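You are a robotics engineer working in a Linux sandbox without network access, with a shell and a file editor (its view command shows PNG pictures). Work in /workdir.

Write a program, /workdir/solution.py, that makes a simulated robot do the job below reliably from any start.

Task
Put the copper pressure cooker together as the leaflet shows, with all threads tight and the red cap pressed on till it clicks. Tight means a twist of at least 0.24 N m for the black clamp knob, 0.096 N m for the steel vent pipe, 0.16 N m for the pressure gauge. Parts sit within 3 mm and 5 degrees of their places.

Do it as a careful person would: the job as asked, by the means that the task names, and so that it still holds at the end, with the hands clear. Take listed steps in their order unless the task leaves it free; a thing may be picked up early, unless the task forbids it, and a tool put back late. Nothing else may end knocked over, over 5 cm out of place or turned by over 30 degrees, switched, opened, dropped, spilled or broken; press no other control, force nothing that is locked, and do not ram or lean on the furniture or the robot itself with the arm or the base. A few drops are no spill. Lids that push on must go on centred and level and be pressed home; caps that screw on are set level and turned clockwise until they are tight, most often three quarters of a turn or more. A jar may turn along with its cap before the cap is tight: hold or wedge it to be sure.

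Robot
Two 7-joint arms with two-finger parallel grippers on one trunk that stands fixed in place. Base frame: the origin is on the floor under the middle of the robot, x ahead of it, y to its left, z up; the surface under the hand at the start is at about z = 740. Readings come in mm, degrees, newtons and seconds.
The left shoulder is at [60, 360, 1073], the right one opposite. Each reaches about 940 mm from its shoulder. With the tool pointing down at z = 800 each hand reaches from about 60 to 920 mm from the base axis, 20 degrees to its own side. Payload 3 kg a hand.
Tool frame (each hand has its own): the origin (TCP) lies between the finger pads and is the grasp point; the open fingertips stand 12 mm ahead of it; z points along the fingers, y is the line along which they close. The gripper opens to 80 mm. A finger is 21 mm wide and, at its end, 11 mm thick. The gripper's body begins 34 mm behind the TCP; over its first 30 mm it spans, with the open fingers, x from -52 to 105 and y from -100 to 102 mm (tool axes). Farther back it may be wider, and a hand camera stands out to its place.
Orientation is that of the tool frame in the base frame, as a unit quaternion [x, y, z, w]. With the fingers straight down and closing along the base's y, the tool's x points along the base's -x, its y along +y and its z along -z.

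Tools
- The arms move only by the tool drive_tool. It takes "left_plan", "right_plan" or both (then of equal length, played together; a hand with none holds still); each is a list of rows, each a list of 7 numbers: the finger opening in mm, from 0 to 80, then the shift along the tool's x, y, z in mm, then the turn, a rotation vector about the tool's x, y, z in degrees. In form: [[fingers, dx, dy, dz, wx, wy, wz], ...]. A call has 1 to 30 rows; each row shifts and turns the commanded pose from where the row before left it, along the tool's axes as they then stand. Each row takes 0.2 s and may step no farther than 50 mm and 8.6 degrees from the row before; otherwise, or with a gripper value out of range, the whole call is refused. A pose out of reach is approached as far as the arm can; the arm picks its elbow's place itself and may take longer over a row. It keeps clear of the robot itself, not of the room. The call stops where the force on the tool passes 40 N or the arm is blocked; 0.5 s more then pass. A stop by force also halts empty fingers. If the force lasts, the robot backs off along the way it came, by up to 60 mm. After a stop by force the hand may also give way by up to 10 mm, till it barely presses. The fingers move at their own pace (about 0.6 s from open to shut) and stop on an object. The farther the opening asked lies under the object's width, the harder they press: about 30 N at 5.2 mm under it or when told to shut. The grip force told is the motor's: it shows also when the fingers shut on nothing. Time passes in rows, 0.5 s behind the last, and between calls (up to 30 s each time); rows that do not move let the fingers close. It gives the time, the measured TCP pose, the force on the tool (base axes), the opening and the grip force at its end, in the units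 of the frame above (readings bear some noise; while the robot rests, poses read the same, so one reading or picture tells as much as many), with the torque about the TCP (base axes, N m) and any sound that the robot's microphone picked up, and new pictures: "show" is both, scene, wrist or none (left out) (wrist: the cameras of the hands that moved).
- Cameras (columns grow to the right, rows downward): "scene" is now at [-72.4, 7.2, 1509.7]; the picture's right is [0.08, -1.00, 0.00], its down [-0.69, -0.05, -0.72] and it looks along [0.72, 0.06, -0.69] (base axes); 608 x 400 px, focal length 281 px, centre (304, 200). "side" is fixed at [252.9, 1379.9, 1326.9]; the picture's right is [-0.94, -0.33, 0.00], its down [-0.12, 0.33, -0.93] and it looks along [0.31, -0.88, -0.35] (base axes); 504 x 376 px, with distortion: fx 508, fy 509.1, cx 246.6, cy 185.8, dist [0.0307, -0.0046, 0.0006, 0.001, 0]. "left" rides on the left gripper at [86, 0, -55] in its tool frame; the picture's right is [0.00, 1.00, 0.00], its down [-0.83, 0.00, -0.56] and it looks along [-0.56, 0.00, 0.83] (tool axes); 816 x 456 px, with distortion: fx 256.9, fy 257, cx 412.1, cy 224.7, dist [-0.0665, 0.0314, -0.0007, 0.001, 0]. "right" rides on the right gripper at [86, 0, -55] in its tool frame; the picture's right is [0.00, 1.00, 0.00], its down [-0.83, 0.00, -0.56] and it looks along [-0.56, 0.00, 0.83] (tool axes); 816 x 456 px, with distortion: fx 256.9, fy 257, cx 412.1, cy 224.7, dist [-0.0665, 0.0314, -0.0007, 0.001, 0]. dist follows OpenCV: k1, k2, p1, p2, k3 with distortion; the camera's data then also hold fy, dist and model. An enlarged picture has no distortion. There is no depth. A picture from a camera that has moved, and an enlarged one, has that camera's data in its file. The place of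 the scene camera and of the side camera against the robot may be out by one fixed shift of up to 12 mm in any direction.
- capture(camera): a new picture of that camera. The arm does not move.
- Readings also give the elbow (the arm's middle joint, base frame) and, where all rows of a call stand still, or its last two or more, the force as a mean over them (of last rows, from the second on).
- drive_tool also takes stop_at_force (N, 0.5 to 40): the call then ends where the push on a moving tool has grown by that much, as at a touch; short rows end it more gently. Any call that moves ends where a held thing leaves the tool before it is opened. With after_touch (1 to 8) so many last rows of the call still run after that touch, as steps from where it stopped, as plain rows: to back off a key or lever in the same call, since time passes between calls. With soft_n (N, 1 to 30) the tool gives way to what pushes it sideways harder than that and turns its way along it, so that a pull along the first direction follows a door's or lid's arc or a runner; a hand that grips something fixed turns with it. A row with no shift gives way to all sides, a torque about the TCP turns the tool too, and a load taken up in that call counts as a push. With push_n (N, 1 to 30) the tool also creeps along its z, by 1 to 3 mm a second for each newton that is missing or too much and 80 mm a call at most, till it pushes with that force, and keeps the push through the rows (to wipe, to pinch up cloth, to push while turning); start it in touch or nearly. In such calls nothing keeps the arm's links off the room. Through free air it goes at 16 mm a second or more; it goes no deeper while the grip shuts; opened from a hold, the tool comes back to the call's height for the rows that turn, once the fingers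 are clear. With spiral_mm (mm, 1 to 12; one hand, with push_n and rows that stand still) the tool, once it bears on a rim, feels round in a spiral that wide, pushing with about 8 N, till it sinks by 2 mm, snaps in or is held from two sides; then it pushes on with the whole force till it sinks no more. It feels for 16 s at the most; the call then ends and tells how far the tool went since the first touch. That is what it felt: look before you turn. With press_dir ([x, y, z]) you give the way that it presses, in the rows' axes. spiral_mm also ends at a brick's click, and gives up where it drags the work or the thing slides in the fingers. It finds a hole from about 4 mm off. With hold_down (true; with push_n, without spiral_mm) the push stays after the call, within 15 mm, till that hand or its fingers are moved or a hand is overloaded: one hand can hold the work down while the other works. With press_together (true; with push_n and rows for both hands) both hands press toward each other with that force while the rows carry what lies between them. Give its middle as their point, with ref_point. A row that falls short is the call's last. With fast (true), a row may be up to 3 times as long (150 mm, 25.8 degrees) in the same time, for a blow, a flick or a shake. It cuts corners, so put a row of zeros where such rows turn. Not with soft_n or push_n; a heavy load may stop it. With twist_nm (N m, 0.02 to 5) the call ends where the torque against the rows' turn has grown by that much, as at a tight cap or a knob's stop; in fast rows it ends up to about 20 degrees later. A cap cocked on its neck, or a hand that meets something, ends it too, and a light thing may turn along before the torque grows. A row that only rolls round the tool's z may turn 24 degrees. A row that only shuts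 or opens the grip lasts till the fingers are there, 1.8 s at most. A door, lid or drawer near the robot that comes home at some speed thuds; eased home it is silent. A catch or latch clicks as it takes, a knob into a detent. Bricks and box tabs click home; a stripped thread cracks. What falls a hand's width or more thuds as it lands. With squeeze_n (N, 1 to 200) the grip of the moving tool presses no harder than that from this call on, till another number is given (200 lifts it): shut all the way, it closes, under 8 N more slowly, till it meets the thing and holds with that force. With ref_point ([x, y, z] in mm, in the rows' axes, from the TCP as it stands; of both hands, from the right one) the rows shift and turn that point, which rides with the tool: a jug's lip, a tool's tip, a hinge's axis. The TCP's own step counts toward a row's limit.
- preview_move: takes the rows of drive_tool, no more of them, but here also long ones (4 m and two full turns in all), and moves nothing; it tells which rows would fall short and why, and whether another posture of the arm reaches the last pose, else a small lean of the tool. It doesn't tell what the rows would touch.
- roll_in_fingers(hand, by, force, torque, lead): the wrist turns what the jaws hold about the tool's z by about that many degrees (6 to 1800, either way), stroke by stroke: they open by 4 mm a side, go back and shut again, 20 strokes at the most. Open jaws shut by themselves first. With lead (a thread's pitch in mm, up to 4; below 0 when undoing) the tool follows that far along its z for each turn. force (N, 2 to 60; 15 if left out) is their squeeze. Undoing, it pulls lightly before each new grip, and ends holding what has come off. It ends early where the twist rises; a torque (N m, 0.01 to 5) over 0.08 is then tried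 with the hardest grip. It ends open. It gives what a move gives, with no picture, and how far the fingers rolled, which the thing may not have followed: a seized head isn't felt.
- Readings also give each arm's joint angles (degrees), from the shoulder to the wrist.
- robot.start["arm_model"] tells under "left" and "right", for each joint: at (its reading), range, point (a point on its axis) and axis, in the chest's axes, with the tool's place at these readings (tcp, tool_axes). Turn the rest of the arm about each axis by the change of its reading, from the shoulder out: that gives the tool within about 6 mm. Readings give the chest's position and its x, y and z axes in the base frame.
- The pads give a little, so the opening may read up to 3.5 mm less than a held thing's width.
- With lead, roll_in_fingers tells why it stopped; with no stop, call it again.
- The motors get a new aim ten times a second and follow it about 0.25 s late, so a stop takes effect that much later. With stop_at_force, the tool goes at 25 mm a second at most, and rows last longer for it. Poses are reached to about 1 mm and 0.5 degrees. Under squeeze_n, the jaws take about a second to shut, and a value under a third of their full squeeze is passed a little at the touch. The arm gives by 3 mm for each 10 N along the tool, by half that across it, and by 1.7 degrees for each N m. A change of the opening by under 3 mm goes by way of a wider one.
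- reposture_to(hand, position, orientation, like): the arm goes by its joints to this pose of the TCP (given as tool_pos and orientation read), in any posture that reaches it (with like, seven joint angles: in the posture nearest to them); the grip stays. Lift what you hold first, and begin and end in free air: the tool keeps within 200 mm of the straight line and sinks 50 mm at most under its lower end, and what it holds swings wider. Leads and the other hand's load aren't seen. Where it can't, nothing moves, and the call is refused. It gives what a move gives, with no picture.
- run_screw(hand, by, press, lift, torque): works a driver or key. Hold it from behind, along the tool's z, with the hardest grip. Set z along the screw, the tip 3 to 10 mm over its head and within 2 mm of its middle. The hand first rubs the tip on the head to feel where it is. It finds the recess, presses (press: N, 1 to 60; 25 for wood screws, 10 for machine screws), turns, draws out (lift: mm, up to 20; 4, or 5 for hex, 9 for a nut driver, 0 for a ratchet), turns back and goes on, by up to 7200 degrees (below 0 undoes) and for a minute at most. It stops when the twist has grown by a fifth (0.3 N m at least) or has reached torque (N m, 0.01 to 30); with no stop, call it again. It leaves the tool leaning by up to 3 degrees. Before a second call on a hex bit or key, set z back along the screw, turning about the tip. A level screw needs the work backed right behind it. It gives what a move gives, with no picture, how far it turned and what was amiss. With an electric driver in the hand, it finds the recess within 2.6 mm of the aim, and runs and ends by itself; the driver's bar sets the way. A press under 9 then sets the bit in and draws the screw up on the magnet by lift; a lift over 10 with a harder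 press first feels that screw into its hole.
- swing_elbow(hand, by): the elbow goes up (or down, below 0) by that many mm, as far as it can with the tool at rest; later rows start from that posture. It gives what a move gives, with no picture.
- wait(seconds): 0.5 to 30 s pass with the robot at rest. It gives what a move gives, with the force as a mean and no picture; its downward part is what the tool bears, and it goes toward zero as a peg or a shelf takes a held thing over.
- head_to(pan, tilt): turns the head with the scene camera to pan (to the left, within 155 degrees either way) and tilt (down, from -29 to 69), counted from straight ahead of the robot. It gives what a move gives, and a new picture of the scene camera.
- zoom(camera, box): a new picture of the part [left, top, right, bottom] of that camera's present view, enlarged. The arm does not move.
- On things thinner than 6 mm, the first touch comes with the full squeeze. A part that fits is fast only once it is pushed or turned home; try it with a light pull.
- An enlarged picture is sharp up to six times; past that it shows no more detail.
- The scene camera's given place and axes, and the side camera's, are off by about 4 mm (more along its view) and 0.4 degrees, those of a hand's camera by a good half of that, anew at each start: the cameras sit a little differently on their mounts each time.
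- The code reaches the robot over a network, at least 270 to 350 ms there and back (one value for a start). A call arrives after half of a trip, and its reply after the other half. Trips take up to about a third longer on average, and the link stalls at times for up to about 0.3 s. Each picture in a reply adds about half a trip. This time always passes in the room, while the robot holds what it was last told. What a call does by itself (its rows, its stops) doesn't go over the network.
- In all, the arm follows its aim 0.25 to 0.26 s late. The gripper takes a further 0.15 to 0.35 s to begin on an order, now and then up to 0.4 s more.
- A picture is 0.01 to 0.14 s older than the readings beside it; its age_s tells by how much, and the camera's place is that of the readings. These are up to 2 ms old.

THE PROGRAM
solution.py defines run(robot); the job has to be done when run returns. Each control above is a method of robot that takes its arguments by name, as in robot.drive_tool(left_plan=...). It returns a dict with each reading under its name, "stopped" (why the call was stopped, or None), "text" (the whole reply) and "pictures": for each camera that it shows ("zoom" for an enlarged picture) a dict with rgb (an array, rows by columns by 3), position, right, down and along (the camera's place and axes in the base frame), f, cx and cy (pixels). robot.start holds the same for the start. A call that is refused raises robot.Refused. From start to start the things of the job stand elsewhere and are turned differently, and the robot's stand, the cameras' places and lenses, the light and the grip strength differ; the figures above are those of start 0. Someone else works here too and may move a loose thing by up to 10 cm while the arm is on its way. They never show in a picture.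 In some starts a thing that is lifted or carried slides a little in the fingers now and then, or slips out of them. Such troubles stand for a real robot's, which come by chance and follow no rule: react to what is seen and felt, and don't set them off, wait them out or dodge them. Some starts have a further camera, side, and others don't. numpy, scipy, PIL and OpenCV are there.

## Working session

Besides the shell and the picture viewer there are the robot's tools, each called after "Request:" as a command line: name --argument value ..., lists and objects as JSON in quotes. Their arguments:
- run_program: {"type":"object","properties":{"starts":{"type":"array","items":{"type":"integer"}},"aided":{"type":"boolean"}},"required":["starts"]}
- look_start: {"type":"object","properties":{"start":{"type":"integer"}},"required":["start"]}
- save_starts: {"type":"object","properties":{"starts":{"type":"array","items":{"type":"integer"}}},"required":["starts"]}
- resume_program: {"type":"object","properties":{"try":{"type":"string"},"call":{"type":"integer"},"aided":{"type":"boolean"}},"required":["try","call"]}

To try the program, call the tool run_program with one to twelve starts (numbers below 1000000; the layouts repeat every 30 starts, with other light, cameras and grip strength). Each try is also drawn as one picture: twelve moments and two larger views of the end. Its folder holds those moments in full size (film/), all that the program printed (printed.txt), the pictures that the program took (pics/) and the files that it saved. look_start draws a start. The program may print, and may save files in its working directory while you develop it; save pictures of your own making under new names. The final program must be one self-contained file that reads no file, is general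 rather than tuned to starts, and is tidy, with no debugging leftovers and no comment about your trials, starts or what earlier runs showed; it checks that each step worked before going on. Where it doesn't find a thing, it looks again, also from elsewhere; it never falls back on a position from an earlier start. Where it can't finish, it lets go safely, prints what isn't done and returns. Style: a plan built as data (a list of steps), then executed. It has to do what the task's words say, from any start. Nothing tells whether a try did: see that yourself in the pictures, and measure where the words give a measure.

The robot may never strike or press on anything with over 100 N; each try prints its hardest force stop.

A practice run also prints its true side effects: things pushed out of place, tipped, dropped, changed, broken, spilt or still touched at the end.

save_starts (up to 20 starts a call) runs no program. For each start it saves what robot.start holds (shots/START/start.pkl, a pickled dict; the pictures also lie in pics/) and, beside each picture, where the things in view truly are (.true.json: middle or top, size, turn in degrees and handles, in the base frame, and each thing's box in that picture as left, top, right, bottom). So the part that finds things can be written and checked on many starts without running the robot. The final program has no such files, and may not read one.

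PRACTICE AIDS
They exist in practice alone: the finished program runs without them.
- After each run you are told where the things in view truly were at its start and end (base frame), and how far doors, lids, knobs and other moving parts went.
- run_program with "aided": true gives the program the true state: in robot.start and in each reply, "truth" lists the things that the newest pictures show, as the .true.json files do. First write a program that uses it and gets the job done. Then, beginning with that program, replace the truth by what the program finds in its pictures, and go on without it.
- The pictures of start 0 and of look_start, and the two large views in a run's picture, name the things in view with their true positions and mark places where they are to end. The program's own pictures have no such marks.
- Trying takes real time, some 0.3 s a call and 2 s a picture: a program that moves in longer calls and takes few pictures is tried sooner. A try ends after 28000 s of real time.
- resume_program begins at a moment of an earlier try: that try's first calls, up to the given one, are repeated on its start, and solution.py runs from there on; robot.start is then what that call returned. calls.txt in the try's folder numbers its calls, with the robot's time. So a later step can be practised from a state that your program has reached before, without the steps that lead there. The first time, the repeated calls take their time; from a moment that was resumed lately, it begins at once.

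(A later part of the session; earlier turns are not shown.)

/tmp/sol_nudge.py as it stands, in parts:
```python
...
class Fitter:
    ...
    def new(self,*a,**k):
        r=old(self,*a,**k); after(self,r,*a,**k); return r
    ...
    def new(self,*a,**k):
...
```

Request:
run_program --starts '[120,121,122,123,124,125,126,127,128,129]'

```text
start 120: the program ran to its end; ended at 2363 s after 1087 calls; force stops 0; side effects: none; picture: runs/048_start120/film.png
truly, at the start (base frame, mm): copper cooker pot middle [740.0, 146.0, 800.0], turned -90.0 degrees; cross trivet middle [851.0, 349.0, 748.0], turned -47.0 degrees; steel steamer insert middle [883.0, -63.0, 771.0], turned -103.0 degrees; blue sealing ring middle [752.0, 483.0, 745.0], turned -65.0 degrees; steel cooker lid middle [701.0, -266.0, 764.0], turned 127.0 degrees; brass valve weight middle [594.0, 119.0, 761.0], turned -87.0 degrees; black clamp knob middle [584.0, 366.0, 749.0], turned -5.0 degrees; black clamp knob middle [732.0, 499.0, 749.0], turned 54.0 degrees; steel vent pipe middle [597.0, 198.0, 764.0], turned -106.0 degrees; red safety cap middle [576.0, 255.0, 756.0], turned 15.0 degrees; pressure gauge middle [593.0, 21.0, 771.0], turned -90.0 degrees
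truly, at the end (base frame, mm): copper cooker pot middle [740.0, 147.0, 800.0], turned -91.0 degrees; cross trivet middle [739.0, 146.0, 753.0], turned -91.0 degrees; steel steamer insert middle [740.0, 147.0, 792.0], turned -60.0 degrees; blue sealing ring middle [740.0, 147.0, 835.0], turned -98.0 degrees; steel cooker lid middle [739.0, 148.0, 858.0], turned -91.0 degrees; brass valve weight middle [711.0, 192.0, 884.0], turned 65.0 degrees; black clamp knob middle [743.0, 257.0, 854.0], turned -173.0 degrees; black clamp knob middle [737.0, 37.0, 854.0], turned -26.0 degrees; steel vent pipe middle [710.0, 192.0, 870.0], turned -66.0 degrees; red safety cap middle [708.0, 105.0, 862.0], turned -62.0 degrees; pressure gauge middle [792.0, 147.0, 877.0], turned -28.0 degrees
mount ring: the ring is not in the fingers as it should be.
mount lid: the lid does not come up (stopped in row 6 (right hand): the force on the tool changed by as much as was asked; the commanded pose now lies on the row's line, as far along as the tool got).
mount gauge: the gauge is not in the fingers as it should be.
mount weight: the left hand was stopped on its way (stopped in row 1 (left hand): the held thing left the tool; the commanded pose is now the measured one).

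start 121: the program ran to its end; ended at 2024 s after 935 calls; force stops 0; side effects: none; picture: runs/048_start121/film.png
truly, at the start (base frame, mm): copper cooker pot middle [740.0, 4.0, 800.0], turned -90.0 degrees; cross trivet middle [855.0, 217.0, 748.0], turned -29.0 degrees; steel steamer insert middle [890.0, -174.0, 771.0], turned -70.0 degrees; blue sealing ring middle [690.0, 284.0, 745.0], turned -91.0 degrees; steel cooker lid middle [710.0, -353.0, 764.0], turned 131.0 degrees; brass valve weight middle [593.0, -21.0, 761.0], turned -90.0 degrees; black clamp knob middle [647.0, 198.0, 751.0], turned -77.0 degrees; black clamp knob middle [700.0, 274.0, 749.0], turned -87.0 degrees; steel vent pipe middle [580.0, -215.0, 756.0], turned 50.0 degrees; red safety cap middle [543.0, 73.0, 748.0], turned -126.0 degrees; pressure gauge middle [543.0, -168.0, 763.0], turned 154.0 degrees
truly, at the end (base frame, mm): copper cooker pot middle [739.0, 3.0, 800.0], turned -90.0 degrees; cross trivet middle [739.0, 3.0, 753.0], turned -90.0 degrees; steel steamer insert middle [739.0, 3.0, 792.0], turned -40.0 degrees; blue sealing ring middle [739.0, 4.0, 835.0], turned -106.0 degrees; steel cooker lid middle [738.0, 4.0, 858.0], turned -90.0 degrees; brass valve weight middle [707.0, 47.0, 884.0], turned -150.0 degrees; black clamp knob middle [739.0, -106.0, 854.0], turned -64.0 degrees; black clamp knob middle [739.0, 114.0, 854.0], turned 173.0 degrees; steel vent pipe middle [707.0, 47.0, 870.0], turned 143.0 degrees; red safety cap middle [707.0, -40.0, 862.0], turned -66.0 degrees; pressure gauge middle [791.0, 4.0, 877.0], turned -170.0 degrees

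start 122: the program ran to its end; ended at 1872 s after 876 calls; force stops 0; side effects: none; picture: runs/048_start122/film.png
truly, at the start (base frame, mm): copper cooker pot middle [776.0, -31.0, 800.0], turned -90.0 degrees; cross trivet middle [895.0, 178.0, 748.0], turned -53.0 degrees; steel steamer insert middle [921.0, -201.0, 771.0], turned -90.0 degrees; blue sealing ring middle [741.0, 298.0, 745.0], turned -105.0 degrees; steel cooker lid middle [728.0, -317.0, 764.0], turned -23.0 degrees; brass valve weight middle [649.0, 134.0, 757.0], turned -86.0 degrees; black clamp knob middle [650.0, 245.0, 749.0], turned -89.0 degrees; black clamp knob middle [735.0, 320.0, 749.0], turned 154.0 degrees; steel vent pipe middle [683.0, 164.0, 756.0], turned -81.0 degrees; red safety cap middle [626.0, -104.0, 756.0], turned -91.0 degrees; pressure gauge middle [629.0, -156.0, 771.0], turned -90.0 degrees
truly, at the end (base frame, mm): copper cooker pot middle [776.0, -32.0, 800.0], turned -90.0 degrees; cross trivet middle [776.0, -31.0, 753.0], turned -90.0 degrees; steel steamer insert middle [776.0, -32.0, 792.0], turned -60.0 degrees; blue sealing ring middle [776.0, -31.0, 835.0], turned -150.0 degrees; steel cooker lid middle [777.0, -31.0, 858.0], turned -90.0 degrees; brass valve weight middle [747.0, 12.0, 884.0], turned -72.0 degrees; black clamp knob middle [776.0, 78.0, 854.0], turned -127.0 degrees; black clamp knob middle [775.0, -142.0, 854.0], turned 87.0 degrees; steel vent pipe middle [746.0, 12.0, 870.0], turned 31.0 degrees; red safety cap middle [746.0, -75.0, 862.0], turned -63.0 degrees; pressure gauge middle [830.0, -31.0, 877.0], turned -74.0 degrees

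start 123: the program ran to its end; ended at 1850 s after 881 calls; force stops 0; side effects: none; picture: runs/048_start123/film.png
truly, at the start (base frame, mm): copper cooker pot middle [740.0, 4.0, 800.0], turned -90.0 degrees; cross trivet middle [861.0, 225.0, 748.0], turned -41.0 degrees; steel steamer insert middle [885.0, -166.0, 771.0], turned -90.0 degrees; blue sealing ring middle [652.0, 312.0, 745.0], turned -83.0 degrees; steel cooker lid middle [703.0, -303.0, 764.0], turned -14.0 degrees; brass valve weight middle [647.0, 317.0, 753.0], turned 102.0 degrees; black clamp knob middle [583.0, 117.0, 757.0], turned -90.0 degrees; black clamp knob middle [556.0, 205.0, 749.0], turned 17.0 degrees; steel vent pipe middle [801.0, 315.0, 756.0], turned -58.0 degrees; red safety cap middle [593.0, -71.0, 756.0], turned -90.0 degrees; pressure gauge middle [593.0, -121.0, 771.0], turned -90.0 degrees
truly, at the end (base frame, mm): copper cooker pot middle [741.0, 6.0, 800.0], turned -94.0 degrees; cross trivet middle [741.0, 5.0, 753.0], turned -4.0 degrees; steel steamer insert middle [741.0, 6.0, 792.0], turned -79.0 degrees; blue sealing ring middle [740.0, 6.0, 835.0], turned -102.0 degrees; steel cooker lid middle [740.0, 6.0, 858.0], turned -94.0 degrees; brass valve weight middle [712.0, 50.0, 884.0], turned 84.0 degrees; black clamp knob middle [748.0, 115.0, 854.0], turned 77.0 degrees; black clamp knob middle [733.0, -104.0, 854.0], turned 24.0 degrees; steel vent pipe middle [712.0, 51.0, 870.0], turned -22.0 degrees; red safety cap middle [707.0, -36.0, 862.0], turned -64.0 degrees; pressure gauge middle [793.0, 2.0, 877.0], turned -60.0 degrees

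start 124: the program ran to its end; ended at 2163 s after 1036 calls; force stops 0; side effects: none; picture: runs/048_start124/film.png
truly, at the start (base frame, mm): copper cooker pot middle [776.0, 40.0, 800.0], turned -90.0 degrees; cross trivet middle [871.0, 245.0, 748.0], turned -45.0 degrees; steel steamer insert middle [921.0, -130.0, 771.0], turned -90.0 degrees; blue sealing ring middle [698.0, 344.0, 745.0], turned -73.0 degrees; steel cooker lid middle [726.0, -270.0, 764.0], turned -17.0 degrees; brass valve weight middle [583.0, 199.0, 753.0], turned -143.0 degrees; black clamp knob middle [678.0, 302.0, 749.0], turned -6.0 degrees; black clamp knob middle [818.0, 362.0, 749.0], turned 80.0 degrees; steel vent pipe middle [692.0, 369.0, 756.0], turned -18.0 degrees; red safety cap middle [593.0, 130.0, 752.0], turned -32.0 degrees; pressure gauge middle [629.0, -85.0, 771.0], turned -90.0 degrees
truly, at the end (base frame, mm): copper cooker pot middle [778.0, 41.0, 800.0], turned -94.0 degrees; cross trivet middle [778.0, 41.0, 753.0], turned -94.0 degrees; steel steamer insert middle [778.0, 41.0, 792.0], turned -64.0 degrees; blue sealing ring middle [778.0, 40.0, 835.0], turned -77.0 degrees; steel cooker lid middle [777.0, 40.0, 858.0], turned -93.0 degrees; brass valve weight middle [749.0, 84.0, 884.0], turned 119.0 degrees; black clamp knob middle [785.0, 150.0, 854.0], turned -117.0 degrees; black clamp knob middle [771.0, -69.0, 854.0], turned 37.0 degrees; steel vent pipe middle [750.0, 85.0, 870.0], turned -47.0 degrees; red safety cap middle [745.0, -2.0, 862.0], turned -101.0 degrees; pressure gauge middle [830.0, 37.0, 877.0], turned 14.0 degrees

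start 125: the program ran to its end; ended at 1920 s after 883 calls; force stops 0; side effects: none; picture: runs/048_start125/film.png
truly, at the start (base frame, mm): copper cooker pot middle [740.0, -66.0, 800.0], turned -90.0 degrees; cross trivet middle [881.0, 154.0, 748.0], turned 145.0 degrees; steel steamer insert middle [885.0, -237.0, 771.0], turned -90.0 degrees; blue sealing ring middle [683.0, 262.0, 745.0], turned -118.0 degrees; steel cooker lid middle [695.0, -354.0, 764.0], turned -19.0 degrees; brass valve weight middle [595.0, -73.0, 761.0], turned -89.0 degrees; black clamp knob middle [656.0, 122.0, 749.0], turned 17.0 degrees; black clamp knob middle [703.0, 237.0, 749.0], turned 43.0 degrees; steel vent pipe middle [573.0, 131.0, 756.0], turned 0.0 degrees; red safety cap middle [545.0, -131.0, 748.0], turned -67.0 degrees; pressure gauge middle [593.0, -191.0, 771.0], turned -90.0 degrees
truly, at the end (base frame, mm): copper cooker pot middle [739.0, -67.0, 800.0], turned -91.0 degrees; cross trivet middle [738.0, -68.0, 753.0], turned 89.0 degrees; steel steamer insert middle [739.0, -67.0, 792.0], turned -121.0 degrees; blue sealing ring middle [739.0, -67.0, 835.0], turned -134.0 degrees; steel cooker lid middle [739.0, -66.0, 858.0], turned -91.0 degrees; brass valve weight middle [709.0, -22.0, 884.0], turned -15.0 degrees; black clamp knob middle [740.0, 43.0, 854.0], turned -69.0 degrees; black clamp knob middle [737.0, -177.0, 854.0], turned 15.0 degrees; steel vent pipe middle [709.0, -23.0, 870.0], turned 70.0 degrees; red safety cap middle [708.0, -109.0, 862.0], turned 7.0 degrees; pressure gauge middle [792.0, -67.0, 877.0], turned -46.0 degrees
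mount insert: the insert is not where it was.

start 126: the program ran to its end; ended at 2433 s after 1133 calls; force stops 0; side effects: none; picture: runs/048_start126/film.png
truly, at the start (base frame, mm): copper cooker pot middle [776.0, 110.0, 800.0], turned -90.0 degrees; cross trivet middle [894.0, 319.0, 748.0], turned -45.0 degrees; steel steamer insert middle [887.0, -109.0, 771.0], turned -69.0 degrees; blue sealing ring middle [738.0, 435.0, 745.0], turned -96.0 degrees; steel cooker lid middle [715.0, -281.0, 764.0], turned -57.0 degrees; brass valve weight middle [629.0, 85.0, 761.0], turned -90.0 degrees; black clamp knob middle [597.0, 330.0, 749.0], turned 177.0 degrees; black clamp knob middle [642.0, 430.0, 751.0], turned 47.0 degrees; steel vent pipe middle [585.0, 199.0, 756.0], turned 176.0 degrees; red safety cap middle [577.0, 49.0, 748.0], turned -159.0 degrees; pressure gauge middle [629.0, -15.0, 771.0], turned -90.0 degrees
truly, at the end (base frame, mm): copper cooker pot middle [776.0, 110.0, 800.0], turned -92.0 degrees; cross trivet middle [777.0, 111.0, 753.0], turned -92.0 degrees; steel steamer insert middle [777.0, 111.0, 792.0], turned -40.0 degrees; blue sealing ring middle [776.0, 111.0, 835.0], turned -128.0 degrees; steel cooker lid middle [777.0, 111.0, 858.0], turned -92.0 degrees; brass valve weight middle [748.0, 155.0, 884.0], turned -166.0 degrees; black clamp knob middle [780.0, 220.0, 854.0], turned 109.0 degrees; black clamp knob middle [773.0, 0.0, 854.0], turned 91.0 degrees; steel vent pipe middle [748.0, 155.0, 870.0], turned 124.0 degrees; red safety cap middle [745.0, 68.0, 862.0], turned 152.0 degrees; pressure gauge middle [830.0, 109.0, 877.0], turned -1.0 degrees
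mount lid: the lid does not go down onto its seat.

start 127: the program ran to its end; ended at 1945 s after 922 calls; force stops 0; side effects: none; picture: runs/048_start127/film.png
truly, at the start (base frame, mm): copper cooker pot middle [776.0, -31.0, 800.0], turned -90.0 degrees; cross trivet middle [912.0, 188.0, 748.0], turned -45.0 degrees; steel steamer insert middle [920.0, -229.0, 771.0], turned -84.0 degrees; blue sealing ring middle [725.0, 262.0, 745.0], turned -94.0 degrees; steel cooker lid middle [734.0, -355.0, 764.0], turned -38.0 degrees; brass valve weight middle [681.0, 244.0, 753.0], turned -141.0 degrees; black clamp knob middle [629.0, 94.0, 757.0], turned -90.0 degrees; black clamp knob middle [744.0, 273.0, 749.0], turned -171.0 degrees; steel vent pipe middle [584.0, 150.0, 756.0], turned -122.0 degrees; red safety cap middle [629.0, -106.0, 756.0], turned -90.0 degrees; pressure gauge middle [607.0, -159.0, 771.0], turned -137.0 degrees
truly, at the end (base frame, mm): copper cooker pot middle [776.0, -30.0, 800.0], turned -93.0 degrees; cross trivet middle [776.0, -30.0, 753.0], turned -93.0 degrees; steel steamer insert middle [777.0, -29.0, 792.0], turned -57.0 degrees; blue sealing ring middle [775.0, -30.0, 835.0], turned -143.0 degrees; steel cooker lid middle [776.0, -29.0, 858.0], turned -93.0 degrees; brass valve weight middle [748.0, 17.0, 884.0], turned -159.0 degrees; black clamp knob middle [782.0, 80.0, 854.0], turned 72.0 degrees; black clamp knob middle [769.0, -140.0, 854.0], turned 179.0 degrees; steel vent pipe middle [748.0, 16.0, 870.0], turned -69.0 degrees; red safety cap middle [743.0, -70.0, 862.0], turned -63.0 degrees; pressure gauge middle [829.0, -32.0, 877.0], turned -117.0 degrees

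start 128: the program ran to its end; ended at 1951 s after 894 calls; force stops 0; side effects: none; picture: runs/048_start128/film.png
truly, at the start (base frame, mm): copper cooker pot middle [740.0, 146.0, 800.0], turned -90.0 degrees; cross trivet middle [876.0, 359.0, 748.0], turned -55.0 degrees; steel steamer insert middle [885.0, -24.0, 771.0], turned -90.0 degrees; blue sealing ring middle [657.0, 463.0, 745.0], turned -98.0 degrees; steel cooker lid middle [701.0, -175.0, 764.0], turned -26.0 degrees; brass valve weight middle [641.0, 302.0, 753.0], turned 57.0 degrees; black clamp knob middle [700.0, 377.0, 751.0], turned -128.0 degrees; black clamp knob middle [557.0, 342.0, 749.0], turned 6.0 degrees; steel vent pipe middle [666.0, 488.0, 756.0], turned 131.0 degrees; red safety cap middle [593.0, 71.0, 756.0], turned -90.0 degrees; pressure gauge middle [593.0, 21.0, 771.0], turned -90.0 degrees
truly, at the end (base frame, mm): copper cooker pot middle [739.0, 146.0, 800.0], turned -91.0 degrees; cross trivet middle [738.0, 146.0, 753.0], turned 179.0 degrees; steel steamer insert middle [738.0, 147.0, 792.0], turned -61.0 degrees; blue sealing ring middle [738.0, 146.0, 835.0], turned -127.0 degrees; steel cooker lid middle [738.0, 147.0, 858.0], turned -91.0 degrees; brass valve weight middle [709.0, 191.0, 884.0], turned 27.0 degrees; black clamp knob middle [741.0, 256.0, 854.0], turned 106.0 degrees; black clamp knob middle [736.0, 36.0, 854.0], turned -51.0 degrees; steel vent pipe middle [709.0, 191.0, 870.0], turned 159.0 degrees; red safety cap middle [707.0, 104.0, 862.0], turned 148.0 degrees; pressure gauge middle [791.0, 147.0, 877.0], turned -30.0 degrees
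mount first knob: the first knob does not come up (stopped in row 7 (left hand): the held thing left the tool; the commanded pose is now the measured one).

start 129: the program ran to its end; ended at 1728 s after 840 calls; force stops 0; side effects: none; picture: runs/048_start129/film.png
truly, at the start (base frame, mm): copper cooker pot middle [740.0, 146.0, 800.0], turned -90.0 degrees; cross trivet middle [896.0, 372.0, 748.0], turned -45.0 degrees; steel steamer insert middle [880.0, -84.0, 771.0], turned -122.0 degrees; blue sealing ring middle [689.0, 441.0, 745.0], turned -102.0 degrees; steel cooker lid middle [663.0, -231.0, 764.0], turned -128.0 degrees; brass valve weight middle [593.0, 121.0, 761.0], turned -90.0 degrees; black clamp knob middle [707.0, 439.0, 749.0], turned 118.0 degrees; black clamp knob middle [830.0, 457.0, 749.0], turned -19.0 degrees; steel vent pipe middle [594.0, 295.0, 764.0], turned 46.0 degrees; red safety cap middle [581.0, 252.0, 756.0], turned -105.0 degrees; pressure gauge middle [593.0, 21.0, 771.0], turned -90.0 degrees
truly, at the end (base frame, mm): copper cooker pot middle [738.0, 144.0, 800.0], turned -91.0 degrees; cross trivet middle [737.0, 144.0, 753.0], turned -91.0 degrees; steel steamer insert middle [737.0, 144.0, 792.0], turned -78.0 degrees; blue sealing ring middle [738.0, 144.0, 835.0], turned -132.0 degrees; steel cooker lid middle [737.0, 144.0, 858.0], turned -91.0 degrees; brass valve weight middle [707.0, 187.0, 884.0], turned -150.0 degrees; black clamp knob middle [739.0, 254.0, 854.0], turned -19.0 degrees; black clamp knob middle [736.0, 34.0, 854.0], turned -81.0 degrees; steel vent pipe middle [707.0, 187.0, 870.0], turned 91.0 degrees; red safety cap middle [706.0, 101.0, 862.0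], turned -15.0 degrees; pressure gauge middle [790.0, 143.0, 877.0], turned -31.0 degrees
```

```bash
cd /workdir; cat > /tmp/chk.py <<'E'
import numpy as np
R={120:((740,147,-91),(739,146,-91),(740,147),(740,147),(739,148,-91),(711,192),(743,257),(737,37),(710,192),(708,105),(792,147)),
121:((739,3,-90),(739,3,-90),(739,3),(739,4),(738,4,-90),(707,47),(739,114),(739,-106),(707,47),(707,-40),(791,4)),
122:((776,-32,-90),(776,-31,-90),(776,-32),(776,-31),(777,-31,-90),(747,12),(776,78),(775,-142),(746,12),(746,-75),(830,-31)),
123:((741,6,-94),(741,5,-4),(741,6),(740,6),(740,6,-94),(712,50),(748,115),(733,-104),(712,51),(707,-36),(793,2)),
124:((778,41,-94),(778,41,-94),(778,41),(778,40),(777,40,-93),(749,84),(785,150),(771,-69),(750,85),(745,-2),(830,37)),
125:((739,-67,-91),(738,-68,89),(739,-67),(739,-67),(739,-66,-91),(709,-22),(740,43),(737,-177),(709,-23),(708,-109),(792,-67)),
126:((776,110,-92),(777,111,-92),(777,111),(776,111),(777,111,-92),(748,155),(780,220),(773,0),(748,155),(745,68),(830,109)),
127:((776,-30,-93),(776,-30,-93),(777,-29),(775,-30),(776,-29,-93),(748,17),(782,80),(769,-140),(748,16),(743,-70),(829,-32)),
128:((739,146,-91),(738,146,179),(738,147),(738,146),(738,147,-91),(709,191),(741,256),(736,36),(709,191),(707,104),(791,147)),
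129:((738,144,-91),(737,144,-91),(737,144),(738,144),(737,144,-91),(707,187),(739,254),(736,34),(707,187),(706,101),(790,143))}
P=[(0,0)]*4+[(-43.45,-30.45),(-110,0),(110,0),(-43.45,-30.45),(43.45,-30.45),(0,53)]
for s,r in R.items():
    a=np.radians(r[0][2]); M=np.array([[np.cos(a),-np.sin(a)],[np.sin(a),np.cos(a)]])
    print(s,np.array([np.linalg.norm(np.array(q[:2])-r[0][:2]-M@p) for q,p in zip(r[1:],P)]).round(1))
E
python3 /tmp/chk.py; python3 - <<'E'
from PIL import Image
o=Image.new('RGB',(1280,800))
for k,s in enumerate((120,126)):
    im=Image.open(f'/workdir/runs/048_start{s}/film.png'); o.paste(im.crop((0,600,1280,1000)),(0,400*k))
o.save('/tmp/ends.png')
E
```

```text
120 [1.4 0.  0.  1.4 1.2 1.1 1.1 1.1 1.2 1.4]
121 [0.  0.  1.  1.4 1.6 1.  1.  1.6 1.6 1.4]
122 [1.  0.  1.  1.4 1.6 0.  1.  0.7 0.6 1.4]
123 [1.  0.  1.  1.  2.2 1.  0.4 1.7 1.  0.9]
124 [0.  0.  1.  1.4 3.  1.  0.7 1.6 1.8 0.9]
125 [1.4 0.  0.  1.  1.1 0.9 0.1 0.3 0.9 0.9]
126 [1.4 1.4 1.  1.4 1.  0.2 0.8 1.  1.  1.3]
127 [0.  1.4 1.  1.  2.  0.3 1.3 1.  1.8 0.8]
128 [1.  1.4 1.  1.4 1.1 0.1 1.1 1.1 1.2 2.2]
129 [1.  1.  0.  1.  1.6 0.9 0.1 1.6 0.8 1. ]
```

View /tmp/ends.png

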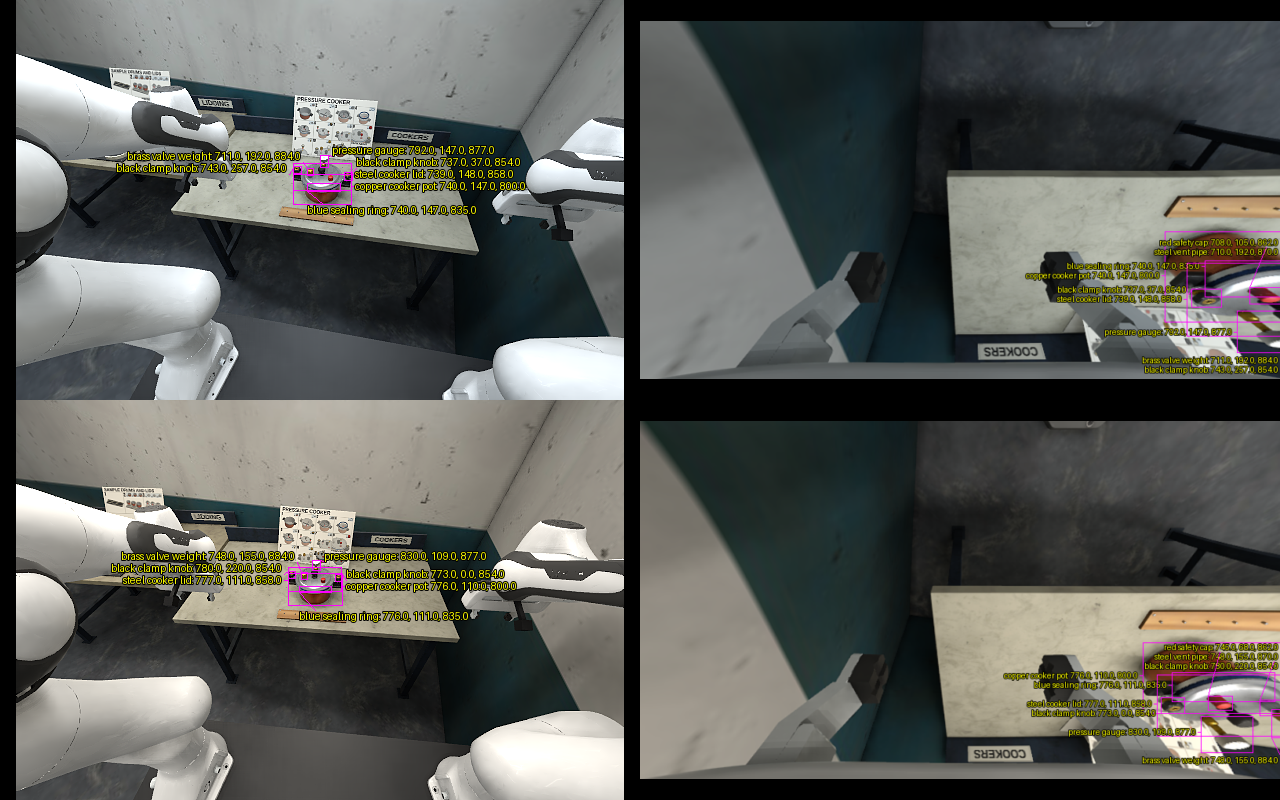

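```bash
cd /workdir/runs/048_start126; grep -v drive_tool calls.txt | awk '$2>380 && $2<1150 {printf "%s:%s:%s ", $1, $2, substr($4,1,2)}' | cut -c1-2600; python3 - <<'E'
import json,glob,os,numpy as np
fs=sorted(glob.glob('pics/*.json'),key=lambda f:int(os.path.basename(f).split('_')[0]))
print()
for f in fs:
    n=int(os.path.basename(f).split('_')[0]); d=json.load(open(f))
    if 'zoom' in f and (200<n<480):
        p=np.array(d['position']); print(n,p.round().astype(int).tolist(),end='; ')
E
```

```text
159:408.9:sw 161:413.3:zo 162:413.8:ca 164:418.3:zo 165:418.8:ca 168:427.7:zo 170:432.2:zo 178:446.2:zo 180:450.8:zo 186:462.9:zo 188:467.3:zo 190:480.0:zo 192:484.3:zo 203:501.3:zo 206:507.0:zo 207:507.6:ca 208:509.5:zo 210:512.6:zo 211:513.2:ca 212:515.3:zo 226:536.8:zo 227:537.3:ca 229:541.8:zo 230:542.3:ca 231:546.4:sw 233:550.0:zo 234:550.5:ca 236:554.9:zo 237:555.5:ca 238:564.4:sw 242:577.1:zo 244:582.2:zo 251:595.4:zo 253:601.0:zo 255:604.4:zo 273:646.0:zo 275:649.4:zo 299:711.5:ca 300:712.9:sw 302:715.7:ca 303:717.0:sw 305:720.4:ca 308:724.5:ca 311:731.0:ca 313:734.0:ca 315:737.6:ca 318:741.7:ca 320:754.0:zo 322:758.6:zo 323:764.3:sw 325:769.5:zo 326:770.0:ca 328:774.6:zo 329:775.1:ca 330:783.7:sw 333:791.8:sw 335:796.2:zo 337:801.3:zo 347:818.5:zo 349:824.1:zo 351:827.8:zo 361:852.9:zo 362:853.5:ca 364:857.9:zo 365:858.5:ca 366:865.7:sw 369:870.8:zo 371:875.6:zo 379:889.3:zo 381:893.9:zo 382:894.4:ca 383:897.6:zo 385:901.7:zo 386:902.2:ca 387:905.3:zo 398:926.4:sw 400:929.2:zo 401:929.7:ca 402:931.3:sw 404:937.4:zo 405:937.9:ca 407:948.2:zo 409:952.9:zo 460:1060.2:sw 462:1062.3:zo 463:1062.9:ca 464:1064.2:sw 467:1073.5:zo 468:1074.0:ca 469:1081.1:sw 471:1087.5:zo 473:1092.1:zo 482:1107.4:zo 485:1116.0:zo 486:1116.6:ca 487:1118.7:zo 489:1122.5:zo 490:1123.0:ca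 491:1125.8:zo 503:1148.7:zo 504:1149.2:ca 

206 [629, 515, 845]; 208 [591, 628, 840]; 215 [575, 642, 920]; 217 [613, 495, 921]; 219 [619, 437, 921]; 221 [620, 439, 854]; 233 [620, 438, 840]; 236 [673, 171, 957]; 238 [673, 171, 957]; 240 [675, 173, 924]; 243 [675, 173, 924]; 257 [723, 202, 1009]; 261 [867, 163, 1009]; 265 [776, 214, 981]; 268 [881, 108, 982]; 275 [724, -383, 909]; 277 [721, -382, 844]; 284 [721, -382, 828]; 286 [726, 24, 963]; 289 [726, 23, 934]; 308 [726, 21, 967]; 310 [725, 22, 936]; 358 [577, 652, 920]; 360 [618, 506, 920]; 363 [723, 202, 980]; 366 [867, 162, 984]; 374 [704, -385, 906]; 376 [707, -384, 842]; 386 [706, -382, 828]; 388 [702, 40, 961]; 390 [705, 38, 931]; 401 [682, 165, 1040]; 404 [830, 201, 1039]; 409 [539, 391, 926]; 411 [537, 393, 859]; 420 [540, 392, 845]; 422 [701, 264, 983]; 424 [701, 264, 983]; 426 [702, 260, 952]; 428 [702, 260, 952]; 441 [879, 220, 1016]; 446 [685, 275, 1017]; 449 [716, 160, 1035]; 451 [716, 160, 971]; 
```

View /workdir/runs/048_start126/film.png

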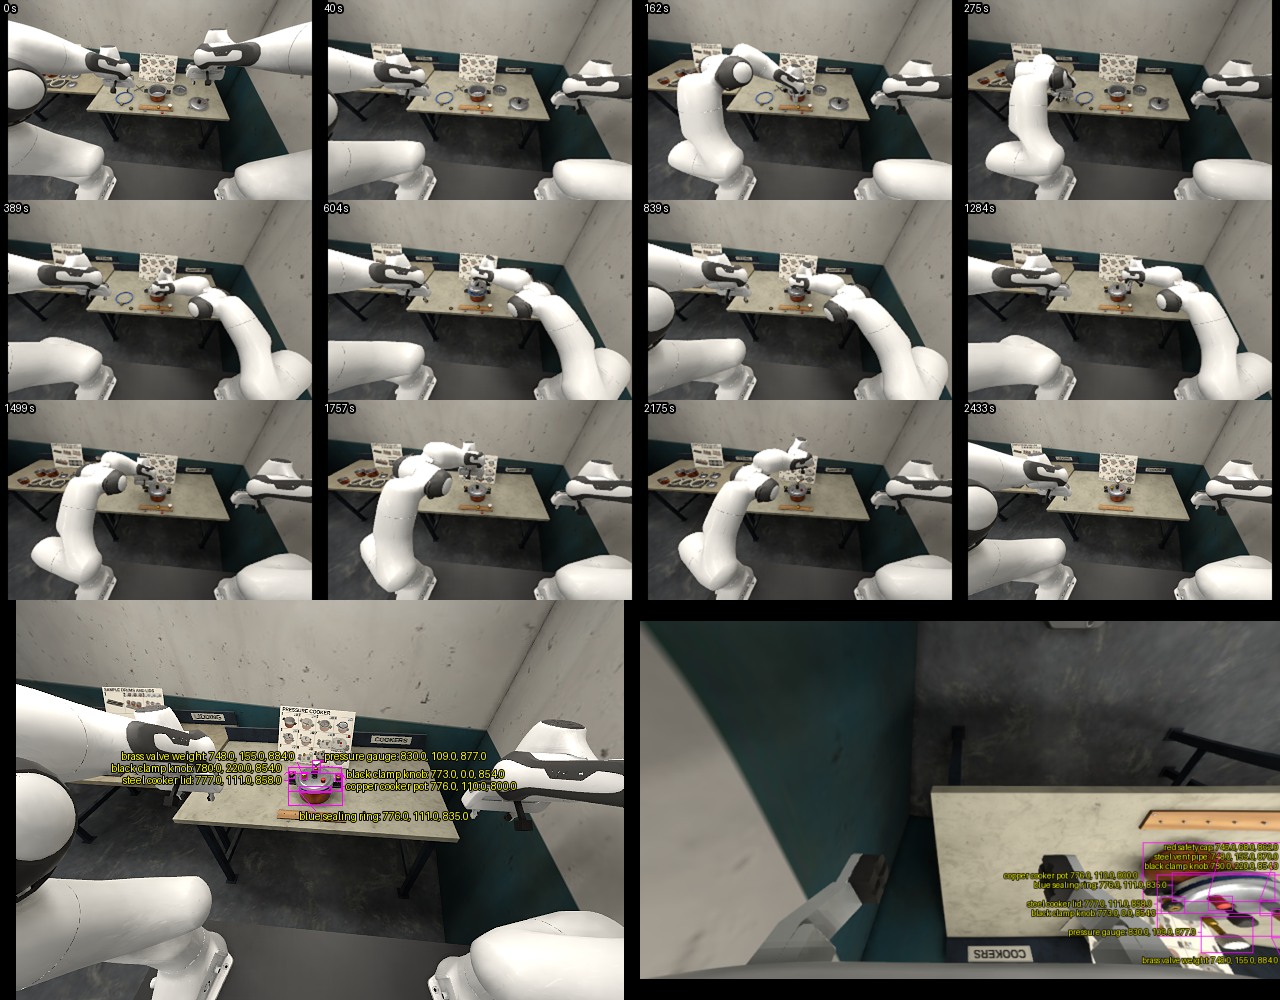

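```bash
cd /workdir; cmp solution.py dev/final_v3.py && cmp solution.py runs/048_start120/solution.py && echo "delivered file = tested file"; sed -n 1,22p solution.py; grep -nE "open\(|pickle|imread|imwrite|truth|json|TODO|debug|earlier run|layout" solution.py; grep -n "print(" solution.py; python3 -m pyflakes solution.py 2>&1 | head -5; grep -l "Not done" runs/048_*/printed.txt
```

```text
delivered file = tested file
"""Assembles the pressure cooker as its leaflet shows.

Every part has a small solid model that is fitted to the edges in the hand cameras' pictures, on the
table, in the fingers and at its place. Grasps are searched for reach and clearance. The job is the
list PLAN at the end of the file; each step is checked before the next one begins.

Units are mm, degrees, N and N m. A pose is a 4 x 4 matrix, in the base frame unless named otherwise.
"""
import collections
import contextlib
import functools
import itertools
import re
from dataclasses import dataclass

import cv2
import numpy as np
from scipy import ndimage
from scipy.spatial import cKDTree
from scipy.spatial.transform import Rotation


2206:            print(f"{action} {name}: {trouble}.")
2209:        print("Not done:", "; ".join(undone))
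python3.13: No module named pyflakes
```

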